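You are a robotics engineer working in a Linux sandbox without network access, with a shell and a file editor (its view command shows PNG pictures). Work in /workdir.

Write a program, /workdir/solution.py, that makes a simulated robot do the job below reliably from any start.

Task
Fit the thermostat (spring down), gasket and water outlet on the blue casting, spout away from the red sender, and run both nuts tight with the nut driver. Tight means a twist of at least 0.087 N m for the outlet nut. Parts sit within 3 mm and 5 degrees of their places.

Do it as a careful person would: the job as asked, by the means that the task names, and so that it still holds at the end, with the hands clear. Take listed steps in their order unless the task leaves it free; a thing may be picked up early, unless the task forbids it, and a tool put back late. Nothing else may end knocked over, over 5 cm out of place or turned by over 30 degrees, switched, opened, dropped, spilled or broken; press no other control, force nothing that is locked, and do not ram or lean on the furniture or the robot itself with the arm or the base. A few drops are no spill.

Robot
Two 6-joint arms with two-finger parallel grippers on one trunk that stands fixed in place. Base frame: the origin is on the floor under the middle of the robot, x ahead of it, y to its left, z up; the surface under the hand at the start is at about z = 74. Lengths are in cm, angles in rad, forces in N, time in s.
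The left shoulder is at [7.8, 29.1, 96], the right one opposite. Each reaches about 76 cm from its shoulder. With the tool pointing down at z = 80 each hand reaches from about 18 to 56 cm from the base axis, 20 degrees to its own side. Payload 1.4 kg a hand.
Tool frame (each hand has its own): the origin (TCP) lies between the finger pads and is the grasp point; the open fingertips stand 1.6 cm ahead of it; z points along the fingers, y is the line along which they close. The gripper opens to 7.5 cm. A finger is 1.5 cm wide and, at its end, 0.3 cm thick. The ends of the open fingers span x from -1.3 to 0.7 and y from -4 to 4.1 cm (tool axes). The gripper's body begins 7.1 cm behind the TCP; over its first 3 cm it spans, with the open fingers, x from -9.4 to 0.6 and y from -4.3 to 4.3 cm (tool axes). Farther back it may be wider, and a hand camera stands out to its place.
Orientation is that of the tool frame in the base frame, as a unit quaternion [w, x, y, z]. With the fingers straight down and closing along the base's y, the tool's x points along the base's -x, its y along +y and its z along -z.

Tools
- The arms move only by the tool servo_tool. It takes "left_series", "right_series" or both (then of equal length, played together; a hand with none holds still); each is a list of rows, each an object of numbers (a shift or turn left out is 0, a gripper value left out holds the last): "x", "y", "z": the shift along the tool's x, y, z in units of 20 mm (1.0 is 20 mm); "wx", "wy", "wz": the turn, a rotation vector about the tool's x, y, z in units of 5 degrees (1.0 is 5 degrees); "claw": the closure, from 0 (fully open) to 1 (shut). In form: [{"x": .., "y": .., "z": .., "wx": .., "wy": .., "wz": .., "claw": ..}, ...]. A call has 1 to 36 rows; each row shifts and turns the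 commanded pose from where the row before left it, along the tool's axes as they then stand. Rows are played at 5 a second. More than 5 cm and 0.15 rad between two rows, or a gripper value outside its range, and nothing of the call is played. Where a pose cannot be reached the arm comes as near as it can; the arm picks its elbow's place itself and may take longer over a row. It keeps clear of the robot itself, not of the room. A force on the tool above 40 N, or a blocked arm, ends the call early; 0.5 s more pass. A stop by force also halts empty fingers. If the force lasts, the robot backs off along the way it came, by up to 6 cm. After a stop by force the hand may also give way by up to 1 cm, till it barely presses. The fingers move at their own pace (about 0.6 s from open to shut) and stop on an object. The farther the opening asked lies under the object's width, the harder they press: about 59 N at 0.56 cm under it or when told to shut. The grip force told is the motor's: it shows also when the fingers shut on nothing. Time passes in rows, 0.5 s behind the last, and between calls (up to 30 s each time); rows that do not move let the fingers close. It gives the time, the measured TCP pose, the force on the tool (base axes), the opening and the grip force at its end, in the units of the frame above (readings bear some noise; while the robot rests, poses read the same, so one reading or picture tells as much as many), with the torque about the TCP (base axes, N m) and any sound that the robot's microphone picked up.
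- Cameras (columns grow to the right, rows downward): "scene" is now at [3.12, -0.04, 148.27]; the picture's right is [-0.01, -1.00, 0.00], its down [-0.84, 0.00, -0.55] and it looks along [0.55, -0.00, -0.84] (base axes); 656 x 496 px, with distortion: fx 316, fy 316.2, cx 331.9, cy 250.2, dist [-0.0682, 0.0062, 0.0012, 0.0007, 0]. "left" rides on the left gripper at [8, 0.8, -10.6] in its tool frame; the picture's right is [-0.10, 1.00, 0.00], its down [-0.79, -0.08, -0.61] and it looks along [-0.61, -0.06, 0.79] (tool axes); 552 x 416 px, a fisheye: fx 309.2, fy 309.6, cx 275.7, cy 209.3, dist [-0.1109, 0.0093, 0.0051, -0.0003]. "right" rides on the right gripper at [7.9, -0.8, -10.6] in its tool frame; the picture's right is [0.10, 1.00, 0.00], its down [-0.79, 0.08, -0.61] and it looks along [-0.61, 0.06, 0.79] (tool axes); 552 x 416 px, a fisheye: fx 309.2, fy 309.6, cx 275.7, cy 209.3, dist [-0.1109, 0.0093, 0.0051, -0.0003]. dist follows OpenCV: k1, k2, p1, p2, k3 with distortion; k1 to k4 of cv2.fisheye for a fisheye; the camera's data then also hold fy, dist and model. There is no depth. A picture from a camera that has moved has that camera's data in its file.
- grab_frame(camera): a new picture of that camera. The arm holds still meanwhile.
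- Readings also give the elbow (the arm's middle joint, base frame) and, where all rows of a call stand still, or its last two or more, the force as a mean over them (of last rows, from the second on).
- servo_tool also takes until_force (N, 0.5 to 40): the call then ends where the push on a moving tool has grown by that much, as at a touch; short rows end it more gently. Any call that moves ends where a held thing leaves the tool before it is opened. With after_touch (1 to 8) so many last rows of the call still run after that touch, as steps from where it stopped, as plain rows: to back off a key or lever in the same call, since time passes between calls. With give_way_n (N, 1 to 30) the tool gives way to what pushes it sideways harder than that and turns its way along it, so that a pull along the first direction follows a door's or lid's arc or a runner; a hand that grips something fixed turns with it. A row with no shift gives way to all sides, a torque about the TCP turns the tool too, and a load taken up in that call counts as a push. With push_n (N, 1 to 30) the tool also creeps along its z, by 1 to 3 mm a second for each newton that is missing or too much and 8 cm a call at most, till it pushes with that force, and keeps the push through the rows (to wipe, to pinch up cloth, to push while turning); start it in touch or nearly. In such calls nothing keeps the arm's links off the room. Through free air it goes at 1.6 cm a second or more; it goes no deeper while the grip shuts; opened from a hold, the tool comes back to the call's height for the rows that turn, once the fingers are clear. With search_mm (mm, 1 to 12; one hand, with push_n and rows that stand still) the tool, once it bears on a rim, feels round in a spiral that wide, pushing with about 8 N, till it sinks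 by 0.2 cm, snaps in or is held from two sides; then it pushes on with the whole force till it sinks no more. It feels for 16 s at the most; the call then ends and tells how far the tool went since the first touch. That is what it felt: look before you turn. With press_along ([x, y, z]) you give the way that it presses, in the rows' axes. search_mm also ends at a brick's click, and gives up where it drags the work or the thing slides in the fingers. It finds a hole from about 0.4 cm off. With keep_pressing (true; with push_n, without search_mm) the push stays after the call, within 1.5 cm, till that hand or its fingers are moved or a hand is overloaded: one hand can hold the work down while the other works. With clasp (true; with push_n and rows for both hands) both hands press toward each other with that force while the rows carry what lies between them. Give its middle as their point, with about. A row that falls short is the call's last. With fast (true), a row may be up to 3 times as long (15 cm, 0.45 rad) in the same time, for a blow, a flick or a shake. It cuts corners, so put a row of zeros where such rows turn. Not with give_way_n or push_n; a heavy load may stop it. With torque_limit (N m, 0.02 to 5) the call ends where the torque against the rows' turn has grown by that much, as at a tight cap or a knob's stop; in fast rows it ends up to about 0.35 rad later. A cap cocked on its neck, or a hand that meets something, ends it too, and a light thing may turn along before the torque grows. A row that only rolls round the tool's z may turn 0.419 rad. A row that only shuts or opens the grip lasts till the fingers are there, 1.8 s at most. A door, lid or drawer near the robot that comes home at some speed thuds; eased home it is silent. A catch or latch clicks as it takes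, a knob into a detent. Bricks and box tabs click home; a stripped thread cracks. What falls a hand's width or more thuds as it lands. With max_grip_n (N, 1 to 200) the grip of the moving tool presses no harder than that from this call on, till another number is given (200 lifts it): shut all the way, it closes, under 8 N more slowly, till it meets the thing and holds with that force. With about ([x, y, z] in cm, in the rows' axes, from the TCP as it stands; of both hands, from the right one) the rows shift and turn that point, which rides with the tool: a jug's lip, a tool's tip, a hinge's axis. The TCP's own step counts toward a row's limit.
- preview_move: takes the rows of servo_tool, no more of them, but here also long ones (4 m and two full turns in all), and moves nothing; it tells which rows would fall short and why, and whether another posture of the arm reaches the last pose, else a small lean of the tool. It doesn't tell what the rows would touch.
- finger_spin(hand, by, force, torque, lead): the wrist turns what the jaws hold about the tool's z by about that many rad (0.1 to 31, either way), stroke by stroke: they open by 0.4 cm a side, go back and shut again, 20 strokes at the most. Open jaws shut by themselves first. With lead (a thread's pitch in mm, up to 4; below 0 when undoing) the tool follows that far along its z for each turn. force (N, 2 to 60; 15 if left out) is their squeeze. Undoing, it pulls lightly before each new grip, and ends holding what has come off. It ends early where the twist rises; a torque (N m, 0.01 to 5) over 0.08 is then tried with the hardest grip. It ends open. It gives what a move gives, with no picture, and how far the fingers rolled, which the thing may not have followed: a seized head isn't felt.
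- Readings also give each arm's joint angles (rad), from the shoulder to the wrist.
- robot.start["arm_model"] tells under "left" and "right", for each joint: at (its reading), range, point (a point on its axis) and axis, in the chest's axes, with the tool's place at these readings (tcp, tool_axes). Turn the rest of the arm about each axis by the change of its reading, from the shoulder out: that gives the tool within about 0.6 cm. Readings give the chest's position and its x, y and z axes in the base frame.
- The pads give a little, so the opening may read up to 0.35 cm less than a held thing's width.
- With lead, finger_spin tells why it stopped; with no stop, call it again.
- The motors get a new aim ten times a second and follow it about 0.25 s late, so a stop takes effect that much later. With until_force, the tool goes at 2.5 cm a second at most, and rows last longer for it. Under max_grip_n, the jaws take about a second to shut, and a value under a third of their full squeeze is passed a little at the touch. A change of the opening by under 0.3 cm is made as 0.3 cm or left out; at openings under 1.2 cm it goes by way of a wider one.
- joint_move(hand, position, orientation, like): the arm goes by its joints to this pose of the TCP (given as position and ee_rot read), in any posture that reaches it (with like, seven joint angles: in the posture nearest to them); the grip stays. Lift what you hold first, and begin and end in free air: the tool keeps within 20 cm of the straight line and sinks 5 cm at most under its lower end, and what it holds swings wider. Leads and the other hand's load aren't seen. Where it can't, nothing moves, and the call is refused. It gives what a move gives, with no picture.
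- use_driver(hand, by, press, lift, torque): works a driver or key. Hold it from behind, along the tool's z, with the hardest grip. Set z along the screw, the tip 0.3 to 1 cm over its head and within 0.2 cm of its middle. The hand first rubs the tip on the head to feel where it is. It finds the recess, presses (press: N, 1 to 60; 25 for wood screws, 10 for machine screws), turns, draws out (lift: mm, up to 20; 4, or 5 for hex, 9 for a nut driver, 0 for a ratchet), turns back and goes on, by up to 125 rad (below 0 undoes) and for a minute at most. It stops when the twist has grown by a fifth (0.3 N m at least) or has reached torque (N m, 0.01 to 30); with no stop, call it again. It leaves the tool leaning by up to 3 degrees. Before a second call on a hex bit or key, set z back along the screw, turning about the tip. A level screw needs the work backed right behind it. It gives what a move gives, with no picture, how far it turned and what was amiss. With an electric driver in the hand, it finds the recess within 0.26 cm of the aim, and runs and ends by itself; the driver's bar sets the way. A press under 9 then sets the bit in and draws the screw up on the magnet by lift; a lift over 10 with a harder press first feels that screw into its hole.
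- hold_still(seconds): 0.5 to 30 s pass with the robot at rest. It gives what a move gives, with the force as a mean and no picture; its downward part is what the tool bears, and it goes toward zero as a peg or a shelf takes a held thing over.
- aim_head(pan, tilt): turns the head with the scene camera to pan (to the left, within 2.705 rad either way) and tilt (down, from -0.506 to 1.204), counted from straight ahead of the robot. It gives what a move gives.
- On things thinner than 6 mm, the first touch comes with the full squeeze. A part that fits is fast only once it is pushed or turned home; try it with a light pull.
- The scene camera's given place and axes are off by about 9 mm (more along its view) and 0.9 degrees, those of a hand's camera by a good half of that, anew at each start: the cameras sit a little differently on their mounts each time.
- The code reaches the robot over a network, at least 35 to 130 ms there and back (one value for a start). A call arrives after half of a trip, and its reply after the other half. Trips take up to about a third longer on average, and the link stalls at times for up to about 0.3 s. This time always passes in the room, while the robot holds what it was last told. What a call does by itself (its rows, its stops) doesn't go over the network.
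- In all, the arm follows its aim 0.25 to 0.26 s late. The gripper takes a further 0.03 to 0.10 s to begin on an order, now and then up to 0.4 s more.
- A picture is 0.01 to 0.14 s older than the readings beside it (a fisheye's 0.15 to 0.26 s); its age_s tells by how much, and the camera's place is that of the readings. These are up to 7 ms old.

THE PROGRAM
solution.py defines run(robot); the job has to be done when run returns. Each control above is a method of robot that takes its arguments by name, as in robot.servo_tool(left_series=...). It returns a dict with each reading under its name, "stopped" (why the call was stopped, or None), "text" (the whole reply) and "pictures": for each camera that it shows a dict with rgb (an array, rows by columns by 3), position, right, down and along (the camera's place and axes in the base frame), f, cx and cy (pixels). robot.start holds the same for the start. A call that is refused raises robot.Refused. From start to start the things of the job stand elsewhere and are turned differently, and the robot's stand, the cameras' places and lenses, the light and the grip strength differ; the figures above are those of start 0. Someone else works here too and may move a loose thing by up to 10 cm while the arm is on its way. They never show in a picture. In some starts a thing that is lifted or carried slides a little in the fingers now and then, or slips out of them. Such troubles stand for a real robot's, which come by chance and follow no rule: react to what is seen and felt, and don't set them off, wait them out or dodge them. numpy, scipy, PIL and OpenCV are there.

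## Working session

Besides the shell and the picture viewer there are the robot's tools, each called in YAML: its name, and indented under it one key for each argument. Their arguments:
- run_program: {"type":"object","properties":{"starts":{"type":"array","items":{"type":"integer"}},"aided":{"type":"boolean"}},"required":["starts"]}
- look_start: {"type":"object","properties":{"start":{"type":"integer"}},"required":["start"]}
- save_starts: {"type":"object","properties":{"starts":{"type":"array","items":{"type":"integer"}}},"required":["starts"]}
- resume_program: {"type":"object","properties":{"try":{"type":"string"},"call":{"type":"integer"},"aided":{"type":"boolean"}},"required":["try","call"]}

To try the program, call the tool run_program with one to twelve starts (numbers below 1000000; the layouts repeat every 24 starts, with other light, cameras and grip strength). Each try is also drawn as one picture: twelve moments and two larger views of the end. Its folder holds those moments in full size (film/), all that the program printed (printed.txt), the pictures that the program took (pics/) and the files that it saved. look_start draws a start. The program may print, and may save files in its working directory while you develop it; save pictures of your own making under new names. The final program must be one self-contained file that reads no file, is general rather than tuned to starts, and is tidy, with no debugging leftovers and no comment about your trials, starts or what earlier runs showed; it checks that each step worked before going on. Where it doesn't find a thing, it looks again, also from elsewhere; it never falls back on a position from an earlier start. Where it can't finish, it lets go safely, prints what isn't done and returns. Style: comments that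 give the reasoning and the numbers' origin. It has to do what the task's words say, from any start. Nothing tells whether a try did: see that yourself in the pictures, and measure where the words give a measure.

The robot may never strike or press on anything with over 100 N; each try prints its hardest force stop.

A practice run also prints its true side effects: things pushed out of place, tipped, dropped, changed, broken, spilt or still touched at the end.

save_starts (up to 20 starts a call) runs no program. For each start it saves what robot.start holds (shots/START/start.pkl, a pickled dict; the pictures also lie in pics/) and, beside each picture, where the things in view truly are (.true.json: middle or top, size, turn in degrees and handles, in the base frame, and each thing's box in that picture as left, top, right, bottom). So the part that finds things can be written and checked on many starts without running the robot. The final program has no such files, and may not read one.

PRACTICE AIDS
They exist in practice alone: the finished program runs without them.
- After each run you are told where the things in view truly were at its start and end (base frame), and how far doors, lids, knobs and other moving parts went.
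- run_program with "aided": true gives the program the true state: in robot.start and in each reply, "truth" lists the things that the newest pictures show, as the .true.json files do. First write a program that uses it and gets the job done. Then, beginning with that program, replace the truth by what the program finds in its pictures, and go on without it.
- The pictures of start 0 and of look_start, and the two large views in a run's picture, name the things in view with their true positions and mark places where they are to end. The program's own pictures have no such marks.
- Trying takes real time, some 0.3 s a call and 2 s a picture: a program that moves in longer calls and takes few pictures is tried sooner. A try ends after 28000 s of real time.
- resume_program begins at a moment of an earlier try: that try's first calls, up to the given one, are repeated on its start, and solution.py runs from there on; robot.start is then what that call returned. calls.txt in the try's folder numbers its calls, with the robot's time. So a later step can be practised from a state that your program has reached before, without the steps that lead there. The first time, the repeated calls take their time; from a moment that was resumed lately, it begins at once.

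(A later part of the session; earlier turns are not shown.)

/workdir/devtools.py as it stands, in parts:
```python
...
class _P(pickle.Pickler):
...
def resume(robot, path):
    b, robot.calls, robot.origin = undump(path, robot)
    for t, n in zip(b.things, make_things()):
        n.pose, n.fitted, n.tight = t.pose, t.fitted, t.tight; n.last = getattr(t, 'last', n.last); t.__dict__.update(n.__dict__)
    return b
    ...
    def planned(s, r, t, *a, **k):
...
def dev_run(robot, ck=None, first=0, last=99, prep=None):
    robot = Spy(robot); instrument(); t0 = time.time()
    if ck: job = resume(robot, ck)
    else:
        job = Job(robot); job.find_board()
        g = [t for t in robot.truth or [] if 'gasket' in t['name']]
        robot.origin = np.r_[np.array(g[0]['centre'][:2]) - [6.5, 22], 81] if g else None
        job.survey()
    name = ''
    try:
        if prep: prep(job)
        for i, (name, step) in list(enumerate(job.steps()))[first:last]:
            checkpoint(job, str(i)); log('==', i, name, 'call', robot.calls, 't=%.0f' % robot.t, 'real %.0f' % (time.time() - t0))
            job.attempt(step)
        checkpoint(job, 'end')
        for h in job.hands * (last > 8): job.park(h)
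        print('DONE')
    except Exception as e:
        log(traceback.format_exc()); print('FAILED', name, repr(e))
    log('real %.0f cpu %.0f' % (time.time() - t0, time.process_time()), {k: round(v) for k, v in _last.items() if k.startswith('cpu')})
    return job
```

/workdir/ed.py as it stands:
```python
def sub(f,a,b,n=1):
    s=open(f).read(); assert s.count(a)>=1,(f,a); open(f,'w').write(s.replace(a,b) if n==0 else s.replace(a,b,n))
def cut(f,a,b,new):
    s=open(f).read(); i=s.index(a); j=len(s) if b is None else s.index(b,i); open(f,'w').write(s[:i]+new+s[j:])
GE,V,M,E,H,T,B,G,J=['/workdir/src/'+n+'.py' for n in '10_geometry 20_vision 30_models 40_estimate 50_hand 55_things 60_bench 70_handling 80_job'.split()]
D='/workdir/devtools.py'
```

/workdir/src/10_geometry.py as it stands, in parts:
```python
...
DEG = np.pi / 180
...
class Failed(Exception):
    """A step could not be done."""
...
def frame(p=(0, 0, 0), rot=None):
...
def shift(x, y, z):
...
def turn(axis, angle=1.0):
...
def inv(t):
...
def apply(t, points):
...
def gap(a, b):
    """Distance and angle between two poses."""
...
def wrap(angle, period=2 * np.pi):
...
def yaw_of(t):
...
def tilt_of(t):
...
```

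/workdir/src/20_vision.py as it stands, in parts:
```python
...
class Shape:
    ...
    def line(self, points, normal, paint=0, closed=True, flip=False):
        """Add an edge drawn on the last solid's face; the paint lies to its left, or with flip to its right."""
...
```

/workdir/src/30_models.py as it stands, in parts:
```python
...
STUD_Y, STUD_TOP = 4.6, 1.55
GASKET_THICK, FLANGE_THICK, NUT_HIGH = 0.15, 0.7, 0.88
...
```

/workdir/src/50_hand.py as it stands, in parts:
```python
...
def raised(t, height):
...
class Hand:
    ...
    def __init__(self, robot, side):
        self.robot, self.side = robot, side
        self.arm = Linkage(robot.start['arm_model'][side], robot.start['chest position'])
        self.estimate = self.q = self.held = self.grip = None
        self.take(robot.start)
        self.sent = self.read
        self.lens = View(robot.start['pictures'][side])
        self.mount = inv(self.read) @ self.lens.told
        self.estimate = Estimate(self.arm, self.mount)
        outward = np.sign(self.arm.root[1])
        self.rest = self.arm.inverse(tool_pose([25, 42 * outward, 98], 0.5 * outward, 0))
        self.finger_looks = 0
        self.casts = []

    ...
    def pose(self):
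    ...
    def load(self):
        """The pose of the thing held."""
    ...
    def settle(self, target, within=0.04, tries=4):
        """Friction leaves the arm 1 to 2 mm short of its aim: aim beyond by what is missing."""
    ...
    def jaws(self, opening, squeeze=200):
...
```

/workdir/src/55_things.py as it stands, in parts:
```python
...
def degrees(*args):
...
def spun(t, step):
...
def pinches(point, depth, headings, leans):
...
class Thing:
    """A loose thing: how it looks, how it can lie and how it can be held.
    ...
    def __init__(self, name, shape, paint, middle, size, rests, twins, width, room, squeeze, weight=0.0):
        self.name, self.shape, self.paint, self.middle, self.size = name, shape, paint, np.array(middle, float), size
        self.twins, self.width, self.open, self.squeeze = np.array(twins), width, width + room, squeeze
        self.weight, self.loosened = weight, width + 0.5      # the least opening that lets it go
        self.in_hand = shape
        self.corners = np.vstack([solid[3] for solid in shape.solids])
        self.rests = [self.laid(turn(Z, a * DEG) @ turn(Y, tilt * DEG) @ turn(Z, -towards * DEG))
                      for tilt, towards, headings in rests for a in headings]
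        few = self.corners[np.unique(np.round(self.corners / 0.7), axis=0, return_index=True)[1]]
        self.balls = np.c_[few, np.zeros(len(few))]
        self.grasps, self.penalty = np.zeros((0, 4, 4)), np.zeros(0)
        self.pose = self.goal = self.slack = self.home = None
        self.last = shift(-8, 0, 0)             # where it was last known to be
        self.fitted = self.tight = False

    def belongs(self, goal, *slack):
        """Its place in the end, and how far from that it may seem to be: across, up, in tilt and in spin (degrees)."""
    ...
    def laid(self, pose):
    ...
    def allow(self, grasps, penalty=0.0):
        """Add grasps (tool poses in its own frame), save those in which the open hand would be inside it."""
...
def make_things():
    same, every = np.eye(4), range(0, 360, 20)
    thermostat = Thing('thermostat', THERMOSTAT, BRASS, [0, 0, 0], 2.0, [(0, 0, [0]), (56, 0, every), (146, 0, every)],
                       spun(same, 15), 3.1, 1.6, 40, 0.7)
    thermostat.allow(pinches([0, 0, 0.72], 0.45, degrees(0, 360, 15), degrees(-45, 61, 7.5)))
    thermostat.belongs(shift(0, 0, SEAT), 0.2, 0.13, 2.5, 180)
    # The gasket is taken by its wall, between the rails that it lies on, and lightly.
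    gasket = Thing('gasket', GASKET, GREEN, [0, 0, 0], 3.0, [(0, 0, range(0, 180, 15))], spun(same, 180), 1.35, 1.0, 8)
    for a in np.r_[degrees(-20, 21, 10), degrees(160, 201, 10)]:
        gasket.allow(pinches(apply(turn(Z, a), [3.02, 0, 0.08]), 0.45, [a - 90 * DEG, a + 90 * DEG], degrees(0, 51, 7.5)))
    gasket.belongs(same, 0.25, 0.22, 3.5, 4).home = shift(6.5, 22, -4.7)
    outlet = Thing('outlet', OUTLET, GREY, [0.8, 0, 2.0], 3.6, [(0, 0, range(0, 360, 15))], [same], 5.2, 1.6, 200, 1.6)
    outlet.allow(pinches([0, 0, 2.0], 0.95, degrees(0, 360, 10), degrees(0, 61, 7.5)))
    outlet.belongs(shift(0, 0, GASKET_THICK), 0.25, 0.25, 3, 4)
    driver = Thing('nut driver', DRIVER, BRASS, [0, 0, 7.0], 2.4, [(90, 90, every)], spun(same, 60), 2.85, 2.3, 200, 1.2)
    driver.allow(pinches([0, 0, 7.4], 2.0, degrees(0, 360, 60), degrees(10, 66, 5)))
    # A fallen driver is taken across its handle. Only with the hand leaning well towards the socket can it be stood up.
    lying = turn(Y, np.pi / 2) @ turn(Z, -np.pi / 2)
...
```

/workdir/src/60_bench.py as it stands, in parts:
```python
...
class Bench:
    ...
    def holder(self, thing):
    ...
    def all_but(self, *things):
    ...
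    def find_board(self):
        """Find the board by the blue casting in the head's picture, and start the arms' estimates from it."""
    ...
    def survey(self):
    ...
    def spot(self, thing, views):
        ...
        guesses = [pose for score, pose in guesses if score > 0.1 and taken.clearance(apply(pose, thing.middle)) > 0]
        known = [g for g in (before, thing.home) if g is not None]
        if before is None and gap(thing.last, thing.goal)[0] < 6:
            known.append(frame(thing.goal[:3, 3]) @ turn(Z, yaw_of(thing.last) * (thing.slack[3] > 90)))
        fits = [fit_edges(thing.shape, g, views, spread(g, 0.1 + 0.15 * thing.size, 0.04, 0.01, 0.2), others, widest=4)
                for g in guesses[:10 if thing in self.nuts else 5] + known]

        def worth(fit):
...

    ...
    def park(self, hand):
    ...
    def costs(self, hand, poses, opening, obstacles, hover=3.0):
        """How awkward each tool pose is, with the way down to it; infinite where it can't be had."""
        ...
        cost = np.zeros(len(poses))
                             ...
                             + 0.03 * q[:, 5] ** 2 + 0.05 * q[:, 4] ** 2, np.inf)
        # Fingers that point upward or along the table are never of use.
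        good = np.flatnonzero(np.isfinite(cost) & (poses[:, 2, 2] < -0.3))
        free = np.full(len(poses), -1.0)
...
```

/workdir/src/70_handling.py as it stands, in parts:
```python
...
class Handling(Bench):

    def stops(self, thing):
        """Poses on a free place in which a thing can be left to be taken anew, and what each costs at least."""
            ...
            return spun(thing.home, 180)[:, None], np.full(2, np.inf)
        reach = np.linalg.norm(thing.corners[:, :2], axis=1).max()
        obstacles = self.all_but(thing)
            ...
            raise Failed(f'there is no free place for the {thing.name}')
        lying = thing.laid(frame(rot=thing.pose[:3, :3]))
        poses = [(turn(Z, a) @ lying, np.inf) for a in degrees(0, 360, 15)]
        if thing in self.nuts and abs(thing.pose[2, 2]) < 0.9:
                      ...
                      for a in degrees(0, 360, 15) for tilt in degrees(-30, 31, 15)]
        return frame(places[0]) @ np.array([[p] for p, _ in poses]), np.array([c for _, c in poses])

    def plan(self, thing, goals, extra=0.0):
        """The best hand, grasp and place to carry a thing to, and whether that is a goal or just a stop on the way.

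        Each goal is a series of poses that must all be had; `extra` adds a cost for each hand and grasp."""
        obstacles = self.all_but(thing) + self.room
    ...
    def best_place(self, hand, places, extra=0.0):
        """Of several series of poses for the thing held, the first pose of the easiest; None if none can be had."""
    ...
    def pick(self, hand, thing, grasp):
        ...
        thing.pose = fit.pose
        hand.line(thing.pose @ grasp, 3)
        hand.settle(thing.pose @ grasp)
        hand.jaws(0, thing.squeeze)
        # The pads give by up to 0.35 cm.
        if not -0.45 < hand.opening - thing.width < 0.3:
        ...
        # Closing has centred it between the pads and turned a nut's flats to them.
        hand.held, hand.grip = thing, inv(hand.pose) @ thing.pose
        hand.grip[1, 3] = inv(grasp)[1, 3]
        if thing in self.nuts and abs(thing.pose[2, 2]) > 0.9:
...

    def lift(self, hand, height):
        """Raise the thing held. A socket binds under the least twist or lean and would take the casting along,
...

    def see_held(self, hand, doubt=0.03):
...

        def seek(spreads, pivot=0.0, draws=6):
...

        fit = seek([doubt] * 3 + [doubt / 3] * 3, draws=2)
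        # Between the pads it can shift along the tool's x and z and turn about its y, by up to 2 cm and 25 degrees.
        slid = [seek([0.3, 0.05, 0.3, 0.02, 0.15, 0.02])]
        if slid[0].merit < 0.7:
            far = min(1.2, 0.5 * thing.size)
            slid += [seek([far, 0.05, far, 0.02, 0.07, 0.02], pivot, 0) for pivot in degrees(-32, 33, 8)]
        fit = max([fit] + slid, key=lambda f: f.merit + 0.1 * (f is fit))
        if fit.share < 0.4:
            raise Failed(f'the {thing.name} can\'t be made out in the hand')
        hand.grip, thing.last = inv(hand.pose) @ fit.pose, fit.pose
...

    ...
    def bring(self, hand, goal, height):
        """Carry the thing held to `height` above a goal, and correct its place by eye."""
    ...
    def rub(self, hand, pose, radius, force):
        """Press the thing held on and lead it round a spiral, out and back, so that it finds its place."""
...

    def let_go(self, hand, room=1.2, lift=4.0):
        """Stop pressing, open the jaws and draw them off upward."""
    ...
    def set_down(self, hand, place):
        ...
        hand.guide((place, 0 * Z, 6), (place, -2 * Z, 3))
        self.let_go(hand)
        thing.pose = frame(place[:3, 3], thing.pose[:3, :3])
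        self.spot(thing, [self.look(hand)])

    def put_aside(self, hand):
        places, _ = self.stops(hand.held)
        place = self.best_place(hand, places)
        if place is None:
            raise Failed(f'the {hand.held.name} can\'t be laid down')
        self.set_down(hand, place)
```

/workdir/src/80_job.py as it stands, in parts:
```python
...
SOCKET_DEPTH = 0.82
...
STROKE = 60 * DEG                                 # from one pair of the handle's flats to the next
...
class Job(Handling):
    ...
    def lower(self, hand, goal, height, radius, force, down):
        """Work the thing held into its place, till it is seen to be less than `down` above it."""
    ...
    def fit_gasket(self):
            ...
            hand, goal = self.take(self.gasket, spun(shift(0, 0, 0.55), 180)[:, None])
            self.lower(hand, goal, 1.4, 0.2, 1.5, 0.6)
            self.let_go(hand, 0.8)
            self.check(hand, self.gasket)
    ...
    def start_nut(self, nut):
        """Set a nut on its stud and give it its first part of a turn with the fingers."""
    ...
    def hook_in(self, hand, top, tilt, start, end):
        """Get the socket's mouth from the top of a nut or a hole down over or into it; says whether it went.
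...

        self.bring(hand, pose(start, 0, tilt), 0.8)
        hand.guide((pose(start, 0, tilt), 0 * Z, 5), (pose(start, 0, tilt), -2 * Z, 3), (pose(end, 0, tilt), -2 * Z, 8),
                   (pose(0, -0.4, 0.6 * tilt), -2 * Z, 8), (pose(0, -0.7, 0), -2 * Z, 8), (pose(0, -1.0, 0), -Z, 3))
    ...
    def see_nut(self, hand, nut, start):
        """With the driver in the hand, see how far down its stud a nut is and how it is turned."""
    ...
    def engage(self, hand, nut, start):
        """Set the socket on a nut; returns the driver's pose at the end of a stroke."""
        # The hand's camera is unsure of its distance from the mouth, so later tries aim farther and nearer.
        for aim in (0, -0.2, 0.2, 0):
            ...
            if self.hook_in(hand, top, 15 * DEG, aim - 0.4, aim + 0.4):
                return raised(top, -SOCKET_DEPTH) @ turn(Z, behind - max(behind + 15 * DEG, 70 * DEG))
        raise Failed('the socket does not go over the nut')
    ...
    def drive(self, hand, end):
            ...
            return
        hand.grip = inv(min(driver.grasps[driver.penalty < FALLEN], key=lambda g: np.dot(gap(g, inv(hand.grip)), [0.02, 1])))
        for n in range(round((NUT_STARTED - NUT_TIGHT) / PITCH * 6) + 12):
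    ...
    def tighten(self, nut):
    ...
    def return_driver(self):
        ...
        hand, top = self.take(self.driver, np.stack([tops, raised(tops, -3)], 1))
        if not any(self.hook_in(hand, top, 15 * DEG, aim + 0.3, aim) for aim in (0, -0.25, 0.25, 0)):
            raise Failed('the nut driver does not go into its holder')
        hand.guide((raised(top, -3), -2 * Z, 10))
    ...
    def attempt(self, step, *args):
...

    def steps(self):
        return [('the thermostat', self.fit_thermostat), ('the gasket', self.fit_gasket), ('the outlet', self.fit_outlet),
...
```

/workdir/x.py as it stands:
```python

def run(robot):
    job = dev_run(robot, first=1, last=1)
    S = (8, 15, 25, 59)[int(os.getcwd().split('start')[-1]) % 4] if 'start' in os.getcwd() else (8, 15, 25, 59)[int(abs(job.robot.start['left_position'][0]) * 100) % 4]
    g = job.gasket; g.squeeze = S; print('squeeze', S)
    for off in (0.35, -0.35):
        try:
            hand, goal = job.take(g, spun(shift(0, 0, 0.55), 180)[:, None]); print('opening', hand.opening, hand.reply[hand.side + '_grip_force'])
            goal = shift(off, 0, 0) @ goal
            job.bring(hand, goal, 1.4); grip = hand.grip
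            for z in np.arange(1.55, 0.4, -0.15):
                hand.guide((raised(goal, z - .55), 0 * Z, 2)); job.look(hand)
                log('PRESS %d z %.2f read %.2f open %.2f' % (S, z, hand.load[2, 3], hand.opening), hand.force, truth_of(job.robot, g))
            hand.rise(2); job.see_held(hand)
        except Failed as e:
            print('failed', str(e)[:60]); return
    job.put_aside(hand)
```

```bash
cd /workdir; cat > e2.py <<'E'
from ed import *
# things
sub(T,"spun(same, 180), 1.35, 1.0, 8)","spun(same, 180), 1.35, 1.0, 35)")
cut(T,"    # The gasket is taken by its wall","    gasket = Thing(","    # The gasket is taken by its wall, between the rails that it lies on; with this squeeze it bears a push of 8 N.\n")
sub(T,'''    gasket.belongs(same''','''    # One that has fallen is taken wherever its wall is free, if need be with the fingertips on the board.
    for depth, penalty in ((0.45, 1.0), (0.22, 1.5)):
        for a in np.r_[degrees(-45, 46, 15), degrees(135, 226, 15)]:
            gasket.allow(pinches(apply(turn(Z, a), [3.05, 0, 0.08]), depth, [a - 90 * DEG, a + 90 * DEG], degrees(-10, 41, 10)), penalty)
    gasket.belongs(same''')
sub(T,"[(90, 90, every)], spun(same, 60)","[(0, 0, [0]), (90, 90, every)], spun(same, 60)")
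sub(T,'''        few = self.corners''','''        ways = (np.array(self.rests)[:, None] @ self.twins).reshape(-1, 4, 4)
        self.ways = ways[np.unique(ways[:, 2, :3].round(2) + 0.0, axis=0, return_index=True)[1]]      # whatever the heading
        few = self.corners''')
sub(T,"self.fitted = self.tight = False","self.fitted = self.turned = self.tight = False")
# bench
sub(B,'''        known = [g for g in (before, thing.home) if g is not None]
''','''        known = [g for g in (before, thing.home) if g is not None]
        if thing is self.driver and before is None:
            known += [thing.home @ turn(Z, a * DEG) for a in (-20, 20)]
''')
sub(B,'''        # Fingers that point upward or along the table are never of use.
        good = np.flatnonzero(np.isfinite(cost) & (poses[:, 2, 2] < -0.3))''','''        # Fingers that point upward or along the table are never of use.
        good = np.flatnonzero(np.isfinite(cost) & (poses[:, 2, 2] < -0.15))''')
# hand
sub(H,"self.estimate = self.q = self.held = self.grip = None","self.estimate = self.q = self.held = self.grip = self.grasp = None")
# handling
cut(G,"    def stops(self, thing):","        reach = np.linalg.norm(thing.corners",'''    def free_place(self, thing):
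        if thing is self.gasket:      # it is hard to pinch off a bare top
            return thing.home
''')
cut(G,"        lying = thing.laid(frame(rot","        poses = [(turn(Z, a) @ lying",'''        return frame(places[0])

    def stops(self, thing):
        """Poses in which a thing can be left to be taken anew, and what each costs at least."""
        lying = thing.ways[(thing.ways[:, 2, :3] @ thing.pose[2, :3]).argmax()]
''')
sub(G,"return frame(places[0]) @ np.array([[p]","return self.free_place(thing) @ np.array([[p]")
cut(G,"    def put_aside(self, hand):",None,'''    def put_aside(self, hand):
        """Lay down a thing that can't get to its goal as it is held: as it would rest, or else tilted a little."""
        thing, free = hand.held, self.free_place(hand.held)
        ways = thing.ways[thing.ways[:, 2, :3] @ hand.load[2, :3] > -0.4]
        for tilt in degrees(0, 41, 20):
            poses = np.array([thing.laid(turn(Z, a) @ turn(axis, tilt) @ way)
                              for way in ways for axis in ring(1, 0, 6 if tilt else 1) for a in degrees(0, 360, 20)])
            place = self.best_place(hand, free @ poses[:, None], 1 - poses[:, 2, :3] @ hand.load[2, :3])
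            if place is not None:
                return self.set_down(hand, place)
        raise Failed(f'the {thing.name} can\\'t be laid down')
''') if False else None
s=open(G).read(); s=s[:s.index("    def put_aside(self, hand):")]+'''    def put_aside(self, hand):
        """Lay down a thing that can't get to its goal as it is held: as it would rest, or else tilted a little."""
        thing, free = hand.held, self.free_place(hand.held)
        ways = thing.ways[thing.ways[:, 2, :3] @ hand.load[2, :3] > -0.4]
        for tilt in degrees(0, 41, 20):
            poses = np.array([thing.laid(turn(Z, a) @ turn(axis, tilt) @ way)
                              for way in ways for axis in ring(1, 0, 6 if tilt else 1) for a in degrees(0, 360, 20)])
            place = self.best_place(hand, free @ poses[:, None], 1 - poses[:, 2, :3] @ hand.load[2, :3])
            if place is not None:
                return self.set_down(hand, place)
        raise Failed(f'the {thing.name} can\\'t be laid down')
'''; open(G,'w').write(s)
sub(G,'''        self.let_go(hand)
        thing.pose = frame(place''','''        self.let_go(hand, thing.open - thing.width)
        thing.pose = frame(place''')
sub(G,"def let_go(self, hand, room=1.2, lift=4.0)","def let_go(self, hand, room, lift=4.0)")
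sub(G,'''        hand.line(thing.pose @ grasp, 3)
        hand.settle(thing.pose @ grasp)
        hand.jaws(0, thing.squeeze)
''','''        self.close_on(hand, thing, grasp)
        if thing is self.driver and tilt_of(thing.pose) < 0.3:
            self.find_flats(hand, grasp)
''')
sub(G,"hand.held, hand.grip = thing, inv(hand.pose) @ thing.pose\n","hand.held, hand.grasp, hand.grip = thing, grasp, inv(hand.pose) @ thing.pose\n")
sub(G,'''    def lift(self, hand, height):''','''    def close_on(self, hand, thing, grasp):
        hand.line(thing.pose @ grasp, 3)
        hand.settle(thing.pose @ grasp)
        hand.jaws(0, thing.squeeze)

    def find_flats(self, hand, grasp):
        """The driver's handle doesn't turn square between the pads, and its turn is hard to see. But the opening tells
        it: 2.65 cm on the flats and 3.06 across the corners. A second grip tells which way."""
        driver, seen, spins = self.driver, self.driver.pose, degrees(-30, 31, 1)
        misfit, spin = 0.0, 0.0
        for _ in range(3):
            if not 2.73 < hand.opening < 3.2:
                return
            misfit += (3.06 * np.cos(30 * DEG - abs(wrap(spins - spin, 60 * DEG))) - hand.opening) ** 2
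            spin = spins[misfit.argmin()]
            hand.jaws(driver.open)
            driver.pose = seen @ turn(Z, spin)
            self.close_on(hand, driver, grasp)

    def lift(self, hand, height):''')
cut(G,"        fit = seek([doubt] * 3","        if fit.share < 0.4:",'''        # Between the pads it can shift along the tool's x and z and turn about its y, by up to 2 cm and 25 degrees.
        # Among many fits some look good by chance, so the farther a slide, the clearer it has to show.
        fits = [(seek([doubt] * 3 + [doubt / 3] * 3, draws=2), 0), (seek([0.3, 0.05, 0.3, 0.02, 0.15, 0.02]), 0.1)]
        if fits[1][0].merit < 0.7:
            far = min(1.2, 0.5 * thing.size)
            fits += [(seek([far, 0.05, far, 0.02, 0.07, 0.02], pivot, 0), 0.2) for pivot in degrees(-32, 33, 8)]
        fit = max(fits, key=lambda pair: pair[0].merit - pair[1])[0]
''')
# job
sub(J,'''            self.lower(hand, goal, 1.4, 0.2, 1.5, 0.6)
''','''            # Pushed hard onto the studs' ends it would tip out of the fingers, so it first feels for them.
            self.lower(hand, shift(0, 0, STUD_TOP - 0.15) @ frame(rot=goal[:3, :3]), 0.6, 0.2, 2, 0.08)
            self.rub(hand, goal, 0.08, 0.5)
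''')
sub(J,'''        self.bring(hand, pose(start, 0, tilt), 0.8)
''','''        obstacles = self.all_but(self.driver) + self.room
        if np.isinf(self.costs(hand, pose(start, 0, tilt) @ inv(hand.grip), hand.opening, obstacles)):
            return False
        self.bring(hand, pose(start, 0, tilt), 0.8)
''')
cut(J,"        # The hand's camera is unsure of its distance","                return raised(top, -SOCKET_DEPTH)",'''        # The socket takes the nut when their flats are in line within about 8 degrees. Past the driver the nut's turn
        # is hard to see, and the camera is unsure of its distance from the mouth, so later tries aim to either side.
        for aim, spin, tilt in ((0, 0, 15), (0, 0, 10), (-0.15, 13, 15), (0.15, -13, 15), (0, 26, 10)):
            if nut.turned:
                self.see_nut(hand, nut, start)
            nut.turned = True
            behind = (yaw_of(start) - yaw_of(nut.pose) + spin * DEG) % STROKE
            top = frame(nut.pose[:3, 3] + NUT_HIGH / 2 * Z) @ turn(Z, yaw_of(start) - behind)
            if self.hook_in(hand, top, tilt * DEG, aim - 0.4, aim + 0.4):
''')
sub(J,"key=lambda g: np.dot(gap(g, inv(hand.grip)), [0.02, 1])))","key=lambda g: np.dot(gap(g, hand.grasp), [0.02, 1])))")
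sub(J,'''        hand.grip = inv(min(driver.grasps''','''        # Whatever the handle has turned between the pads, the strokes take it as first planned.
        hand.grip = inv(min(driver.grasps''')
sub(J,'''        if not any(self.hook_in(hand, top, 15 * DEG, aim + 0.3, aim) for aim in (0, -0.25, 0.25, 0)):
''','''        ways = (15, 0.1, -0.15), (-12, -0.45, 0.3), (10, 0.3, 0), (-15, -0.6, 0.5), (10, -0.1, -0.35)
        if not any(self.hook_in(hand, top, tilt * DEG, start, end) for tilt, start, end in ways):
''')
s=open(J).read(); s=s[:s.index("    def steps(self):")]+'''    def look_around(self):
        self.find_board()
        self.survey()

    def steps(self):
        return [('finding the things', self.look_around), ('fitting the thermostat', self.fit_thermostat),
                ('fitting the gasket', self.fit_gasket), ('fitting the outlet', self.fit_outlet),
                ('starting the left nut', lambda: self.start_nut(self.nuts[0])),
                ('starting the right nut', lambda: self.start_nut(self.nuts[1])),
                ('tightening the left nut', lambda: self.tighten(self.nuts[0])),
                ('tightening the right nut', lambda: self.tighten(self.nuts[1])),
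                ('putting the nut driver back', self.return_driver)]

    def withdraw(self):
        """Put down whatever is still held, and take both hands away."""
        for hand in self.hands:
            if hand.held:
                self.return_driver() if hand.held is self.driver else self.put_aside(hand)
        for hand in self.hands:
            self.park(hand)
'''; open(J,'w').write(s)
open('src/90_run.py','w').write('''

def run(robot):
    job = Job(robot)
    steps = job.steps()
    try:
        while steps:
            job.attempt(steps[0][1])
            steps.pop(0)
        print('The thermostat, gasket and outlet are fitted, both nuts are tight, and the nut driver is in its holder.')
    except Failed as trouble:
        print(f'Stopping, since {trouble}. Not done: {", ".join(name for name, _ in steps)}.')
    if all(hand.estimate.foot is not None for hand in job.hands):
        try:
            job.attempt(job.withdraw)
        except Failed as trouble:
            print(f'The hands are not both clear, since {trouble}.')
''')
sub(D,"list(enumerate(job.steps()))[first:last]","list(enumerate(job.steps()[1:]))[first:last]")
sub(D,"n.pose, n.fitted, n.tight = t.pose, t.fitted, t.tight;","n.pose, n.fitted, n.tight = t.pose, t.fitted, t.tight; n.turned = getattr(t, 'turned', False);")
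E
python e2.py; cat b.sh; cat src/40_estimate.py; sed -n 1,30p src/10_geometry.py; ls src
```

```text
#!/bin/sh
cd /workdir; cat src/[0-8]*.py devtools.py "$@" > solution.py; python -c "import ast;ast.parse(open('/workdir/solution.py').read())"


# ---------------------------------------------------------------- where a hand truly is

class Estimate:
    """A Kalman filter for the errors of one arm, in the board's frame.

    The motors' readings miss the true hand by degrees. The errors are: a fixed offset in each joint, a slack in each
    joint that changes as it moves, the camera's seat on the hand, and where the arm's foot stands."""

    OFFSET, SLACK, SEAT, FOOT = (slice(6 * i, 6 * i + 6) for i in range(4))
    PLAY = np.array([0.12, 0.15, 0.2, 0.3, 0.3, 0.3]) * DEG

    def __init__(self, arm, mount):
        self.arm, self.nominal_mount = arm, mount
        self.foot, self.x = None, np.zeros(24)
        # The spreads are those that the robot's description gives for its joints and cameras.
        self.cov = np.diag(np.r_[np.array([1, 1.2, 1.5, 2.5, 2.5, 2.5]) * DEG, self.PLAY, [0.45] * 3, [0.5 * DEG] * 3, [0] * 6] ** 2)

    def place(self, board):
        """Begin anew from where the head's camera sees the board."""
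        self.foot = inv(board) @ frame(self.arm.root)
        self.x[self.FOOT] = self.cov[self.FOOT] = self.cov[:, self.FOOT] = 0
        self.cov[self.FOOT, self.FOOT] = covariance([1.5, 1.5, 0.4, 0.15 * DEG, 0.15 * DEG, DEG])

    def base(self, x=None):
        x = self.x if x is None else x
        return self.foot @ screw(x[self.FOOT]) @ frame(-self.arm.root)

    def tool(self, q, x=None):
        x = self.x if x is None else x
        return self.base(x) @ self.arm.forward(q + x[self.OFFSET] + x[self.SLACK])

    def mount(self, x=None):
        return self.nominal_mount @ screw((self.x if x is None else x)[self.SEAT])

    def angles(self, poses):
        """The readings at which the tool truly has these poses."""
        return self.arm.inverse(inv(self.base()) @ poses) - self.x[self.OFFSET] - self.x[self.SLACK]

    def moved(self, change):
        """The slack is forgotten as the joints move."""
        keep = np.ones(24)
        keep[self.SLACK] = np.exp(-(abs(change) + 0.3 * abs(change).max()) / 0.3)
        self.x *= keep
        self.cov *= np.outer(keep, keep)
        self.cov[self.SLACK, self.SLACK] += np.diag(self.PLAY ** 2 * (1 - keep[self.SLACK] ** 2))

    def rates(self, relative):
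        back = inv(relative(self.x))
        return np.stack([unscrew(back @ relative(self.x + 1e-5 * d)) * 1e5 for d in np.eye(24)], 1)

    def learn(self, relative, measure, noise):
        """relative(x) is a shape's pose as the camera would see it; measure(prior) gives a Fit about that, or None."""
        rates, before = self.rates(relative), relative(self.x)
        prior = rates @ self.cov @ rates.T + covariance(noise)
        fit = measure(prior)
        if fit is not None:
            gain = self.cov @ rates.T @ np.linalg.inv(prior)
            found = before @ screw(fit.x)
            # The first corrections are large, so a second step takes up what the linear one leaves.
            self.x += gain @ fit.x
            self.x += gain @ unscrew(inv(relative(self.x)) @ found) * (np.linalg.norm(fit.x[:3]) > 0.5)
            self.cov -= gain @ (prior - fit.cov) @ gain.T
        return fit
import cv2
import numpy as np
from scipy.spatial import ConvexHull
from scipy.spatial.transform import Rotation

DEG = np.pi / 180
X, Y, Z = np.eye(3)


class Failed(Exception):
    """A step could not be done."""


# ---------------------------------------------------------------- poses (4 x 4 matrices, cm)

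def unit(v):
    v = np.asarray(v, float)
    return v / (np.linalg.norm(v, axis=-1, keepdims=True) + 1e-12)


def frame(p=(0, 0, 0), rot=None):
    t = np.eye(4)
    t[:3, 3] = p
    if rot is not None:
        t[:3, :3] = rot
    return t


def shift(x, y, z):
    return frame((x, y, z))
10_geometry.py
20_vision.py
30_models.py
40_estimate.py
50_hand.py
55_things.py
60_bench.py
70_handling.py
80_job.py
90_run.py
```

```bash
cd /workdir && echo 'def run(robot):
    dev_run(robot)' > x.py && cat b.sh && ./b.sh x.py && python -c "import solution" && wc src/*.py && cat devtools.py
```

```text
#!/bin/sh
cd /workdir; cat src/[0-8]*.py devtools.py "$@" > solution.py; python -c "import ast;ast.parse(open('/workdir/solution.py').read())"
  151   759  5515 src/10_geometry.py
  420  2987 22732 src/20_vision.py
  136   946  6952 src/30_models.py
   65   419  3133 src/40_estimate.py
  219  1339 10920 src/50_hand.py
  151  1258  9061 src/55_things.py
  214  1499 12182 src/60_bench.py
  254  1704 13611 src/70_handling.py
  286  1838 14892 src/80_job.py
   17    71   621 src/90_run.py
 1913 12820 99619 total


# ---------------------------------------------------------------- DEV
import pickle, os, time
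np.set_printoptions(precision=2, suppress=True, linewidth=170)
class Spy:
    def __init__(s, robot): s._r = robot; s.calls = 0; s.start = robot.start; s.truth = robot.start.get('truth'); s.Refused = robot.Refused; s.t = 0; s.tq = None
    def __getattr__(s, n):
        if n.startswith('_'): raise AttributeError(n)
        f = getattr(s._r, n)
        def g(**k):
            r = f(**k); s.calls += 1
            if 'pictures' in r and r['pictures'] and r.get('truth'): s.truth = r['truth']
            s.t = r.get('time_s', s.t)
            if s.tq is not None and n == 'servo_tool': s.tq.append(r)
            if r.get('stopped'): log(f'[{s.calls}] STOPPED', r['stopped'])
            tail = r.get('text', '').split('head pan, tilt')[-1].split(']', 1)[-1].strip() if 'head pan, tilt' in r.get('text', '') else ''
            if n == 'servo_tool' and tail and 'mean' not in tail: log(f'[{s.calls}] TEXT', tail[:200])
            return r
        return g
class _P(pickle.Pickler):
    def persistent_id(s, o): return 'robot' if isinstance(o, Spy) else None
    def reducer_override(s, o):
        if isinstance(o, type) and o.__name__ in _MINE: return (eval, ('__import__("builtins")._cls["%s"]' % o.__name__,))
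        return NotImplemented
_MINE = ('Hand', 'Bench', 'Thing', 'Shape', 'Estimate', 'Linkage', 'View', 'Fit', 'Job', 'Handling')
import builtins
builtins._cls = globals()
def dump(o, name):
    for h in getattr(o[0], 'hands', []): h.lens.rgb = np.broadcast_to(np.uint8(0), h.lens.rgb.shape)
    with open(name, 'wb') as f: _P(f).dump(o)
def undump(name, robot=None):
    class U(pickle.Unpickler):
        def persistent_load(s, p): return robot
    return U(open(name, 'rb')).load()
def checkpoint(b, name):
    dump((b, b.robot.calls, getattr(b.robot, 'origin', None)), f'ck_{name}.pkl')
def resume(robot, path):
    b, robot.calls, robot.origin = undump(path, robot)
    for t, n in zip(b.things, make_things()):
        n.pose, n.fitted, n.tight = t.pose, t.fitted, t.tight; n.turned = getattr(t, 'turned', False); n.last = getattr(t, 'last', n.last); t.__dict__.update(n.__dict__)
    return b
def true(robot, name):
    return [(np.array(t['centre']) - robot.origin, t['yaw'], t['tilt']) for t in robot.truth if t['name'].endswith(name)]
def overlay(robot, v, items, name, centre=None, r=70):
    sc = 2 if centre is None else max(2, int(300 / r))
    im = cv2.resize((255 * (v.rgb[..., ::-1] / 255.) ** .75).astype(np.uint8), None, fx=sc, fy=sc, interpolation=cv2.INTER_CUBIC)
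    for shape, t, others in items:
        e = v.edges_of(shape, t, others)
        if not len(e): continue
        uv, n = v.normals(e, t); o, s = v.steps(uv, n, e[:, 16], 2); ok = (s * np.exp(-.5 * (o / .7) ** 2)).max(1) > 0.2
        for u, k in zip(uv, ok): cv2.circle(im, tuple(int(a) for a in ((u + .5) * sc - .5) * 8), int(8 * max(.6, sc / 5)), (0, 255, 0) if k else (0, 0, 255), -1, cv2.LINE_AA, 3)
    if centre is not None:
        c = (v.pixels(centre) * sc).astype(int); r = int(r * sc); im = cv2.copyMakeBorder(im, r, r, r, r, 0); c = np.clip(c, 0, np.array(im.shape[1::-1]) - 2 * r); im = im[c[1]:c[1] + 2 * r, c[0]:c[0] + 2 * r]
    cv2.imwrite(f'o_{robot.calls:03d}_{name}.png', im[::-1, ::-1] if v.fisheye else im)
def log(*a):
    with open('log.txt', 'a') as f: print(*a, file=f)
def truth_of(robot, t):
    if not robot.truth or getattr(robot, 'origin', None) is None: return ''
    n = {'thermostat': 'wax thermostat', 'outlet': 'water outlet', 'nut': 'outlet nut', 'nut driver': 'driver'}.get(t.name, t.name)
    c = true(robot, n)
    if not c: return ' true ?'
    if t.pose is not None: c = [min(c, key=lambda k: np.linalg.norm(k[0] - t.pose[:3, 3]))]
    return ' true ' + ' '.join('%s y%d t%d' % (k[0].round(1), wrap((k[1] + 90) * DEG) / DEG, k[2]) for k in c)
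def ps(p): return 'None' if p is None else '%s y%.0f t%.1f' % (p[:3, 3], yaw_of(p) / DEG, tilt_of(p) / DEG)
_last = {}
def hook(cls, name, after=None, before=None):
    f = getattr(cls, name)
    def g(self, *a, **k):
        if before: before(self, *a, **k)
        t0 = time.process_time(); r = f(self, *a, **k); _last['cpu_' + name] = _last.get('cpu_' + name, 0) + time.process_time() - t0
        if after: after(self, r, *a, **k)
        return r
    setattr(cls, name, g)
def instrument():
    global locate
    loc = locate
    def locate(*a, **k):
        f = loc(*a, **k); _last['fits'] = _last.get('fits', []) + [f]; return f
    def L(s, *a): log('[%d]' % s.robot.calls, *a)
    def looked(s, v, h):
        _last['view'] = v; _last['fits'] = []
        g = [t for t in s.robot.truth or [] if 'parts board' in t['name']]
        if not v.fit or v.fit.share < .6: L(s, '  POOR LOOK', h.side, v.fit and '%.2f %d' % (v.fit.share, v.fit.count))
        elif np.linalg.norm(h.pose[:3, 3] - _last['p'][:3, 3]) > .25: L(s, '  look jump', h.side, h.pose[:3, 3] - _last['p'][:3, 3], '%.2f' % v.fit.share)
    hook(Bench, 'look', looked, lambda s, h: _last.update(p=h.pose))
    def pic(s, t, tag):
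        if t.pose is not None: overlay(s.robot, _last['view'], [(t.shape, t.pose, s.all_but(t))], tag + '_' + t.name.replace(' ', ''), t.pose[:3, 3], 40 if t.name == 'nut' else 140)
    def spotted(s, r, t, vs):
        L(s, ' spot', t.name, ps(t.pose), truth_of(s.robot, t))
        if len(vs) == 1: pic(s, t, 'spot')
    hook(Bench, 'spot', spotted)
    hook(Bench, 'find', None, lambda s, t: L(s, ' FIND', t.name))
    def planned(s, r, t, *a, **k):
        h, g, p, fin = r; T = t.pose @ g; i = abs(t.grasps - g).sum((1, 2)).argmin()
        L(s, ' plan', t.name, h.side, 'pen %.1f lean %.0f' % (t.penalty[i], np.arccos(-T[2, 2]) / DEG), 'q', (h.estimate.angles(T) / DEG).round(), '->', (h.estimate.angles(p @ g) / DEG).round(), 'goal' if fin else 'STOP ' + ps(p))
    hook(Handling, 'plan', planned)
    hook(Handling, 'pick', lambda s, r, h, t, g: L(s, ' pick', t.name, r, h.opening))
    def seen(s, r, h, *a):
        s.loose(); L(s, '  held', ps(r), 'm', *['%.2f' % m for m in [f.merit for f in _last['fits'][:2]] + sorted(f.merit for f in _last['fits'][2:])[-1:]], 'dg', (inv(_last['g']) @ h.grip)[:3, 3], 'F', h.force, truth_of(s.robot, h.held)); pic(s, h.held, 'held')
    sh = Handling.see_held
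    def see_held(s, h, *a):
        _last.update(g=h.grip)
        try: return sh(s, h, *a)
        finally:
            if h.held: seen(s, h.load, h)
    Handling.see_held = see_held
    hook(Handling, 'rub', lambda s, r, h, p, rad, f: L(s, ' rubbed', rad, f, ps(h.load)))
    hook(Handling, 'lift', lambda s, r, h, z: h.held is s.driver and L(s, ' lifted', ps(h.load), 'F', h.force))
    hook(Job, 'see_nut', lambda s, r, h, n, st: (L(s, ' see_nut', ps(n.pose), truth_of(s.robot, n)), pic(s, n, 'see')))
    hook(Job, 'hook_in', lambda s, r, *a: L(s, ' hook_in', r))
    c = Job.check
    def check(s, h, t):
        try: c(s, h, t)
        finally: f = (_last['fits'] or [Fit(np.eye(4), 0, 0, 0, 0, 0)])[-1]; L(s, ' check', t.name, ps(f.pose), 'm %.2f' % f.merit, truth_of(s.robot, t)); pic(s, t, 'check')
    Job.check = check
    d = Job.drive
    def drive(s, h, end):
        s.robot.tq = []
        try: d(s, h, end)
        finally: L(s, ' drive', len(s.robot.tq), np.array([r[h.side + '_torque'][2] for r in s.robot.tq])[np.r_[0:4, -8:0] if len(s.robot.tq) > 8 else slice(None)], 'open', *np.percentile([r[h.side + '_opening'] for r in s.robot.tq], [0, 50, 100])); s.robot.tq = None
    Job.drive = drive
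    def failed(s, *a): Exception.__init__(s, *a); log('  FAIL', *a)
    Failed.__init__ = failed
    hook(Bench, 'travel'); hook(Bench, 'costs')
import sys, traceback
def dev_run(robot, ck=None, first=0, last=99, prep=None):
    robot = Spy(robot); instrument(); t0 = time.time()
    if ck: job = resume(robot, ck)
    else:
        job = Job(robot); job.find_board()
        g = [t for t in robot.truth or [] if 'gasket' in t['name']]
        robot.origin = np.r_[np.array(g[0]['centre'][:2]) - [6.5, 22], 81] if g else None
        job.survey()
    name = ''
    try:
        if prep: prep(job)
        for i, (name, step) in list(enumerate(job.steps()[1:]))[first:last]:
            checkpoint(job, str(i)); log('==', i, name, 'call', robot.calls, 't=%.0f' % robot.t, 'real %.0f' % (time.time() - t0))
            job.attempt(step)
        checkpoint(job, 'end')
        for h in job.hands * (last > 8): job.park(h)
        print('DONE')
    except Exception as e:
        log(traceback.format_exc()); print('FAILED', name, repr(e))
    log('real %.0f cpu %.0f' % (time.time() - t0, time.process_time()), {k: round(v) for k, v in _last.items() if k.startswith('cpu')})
    return job
```

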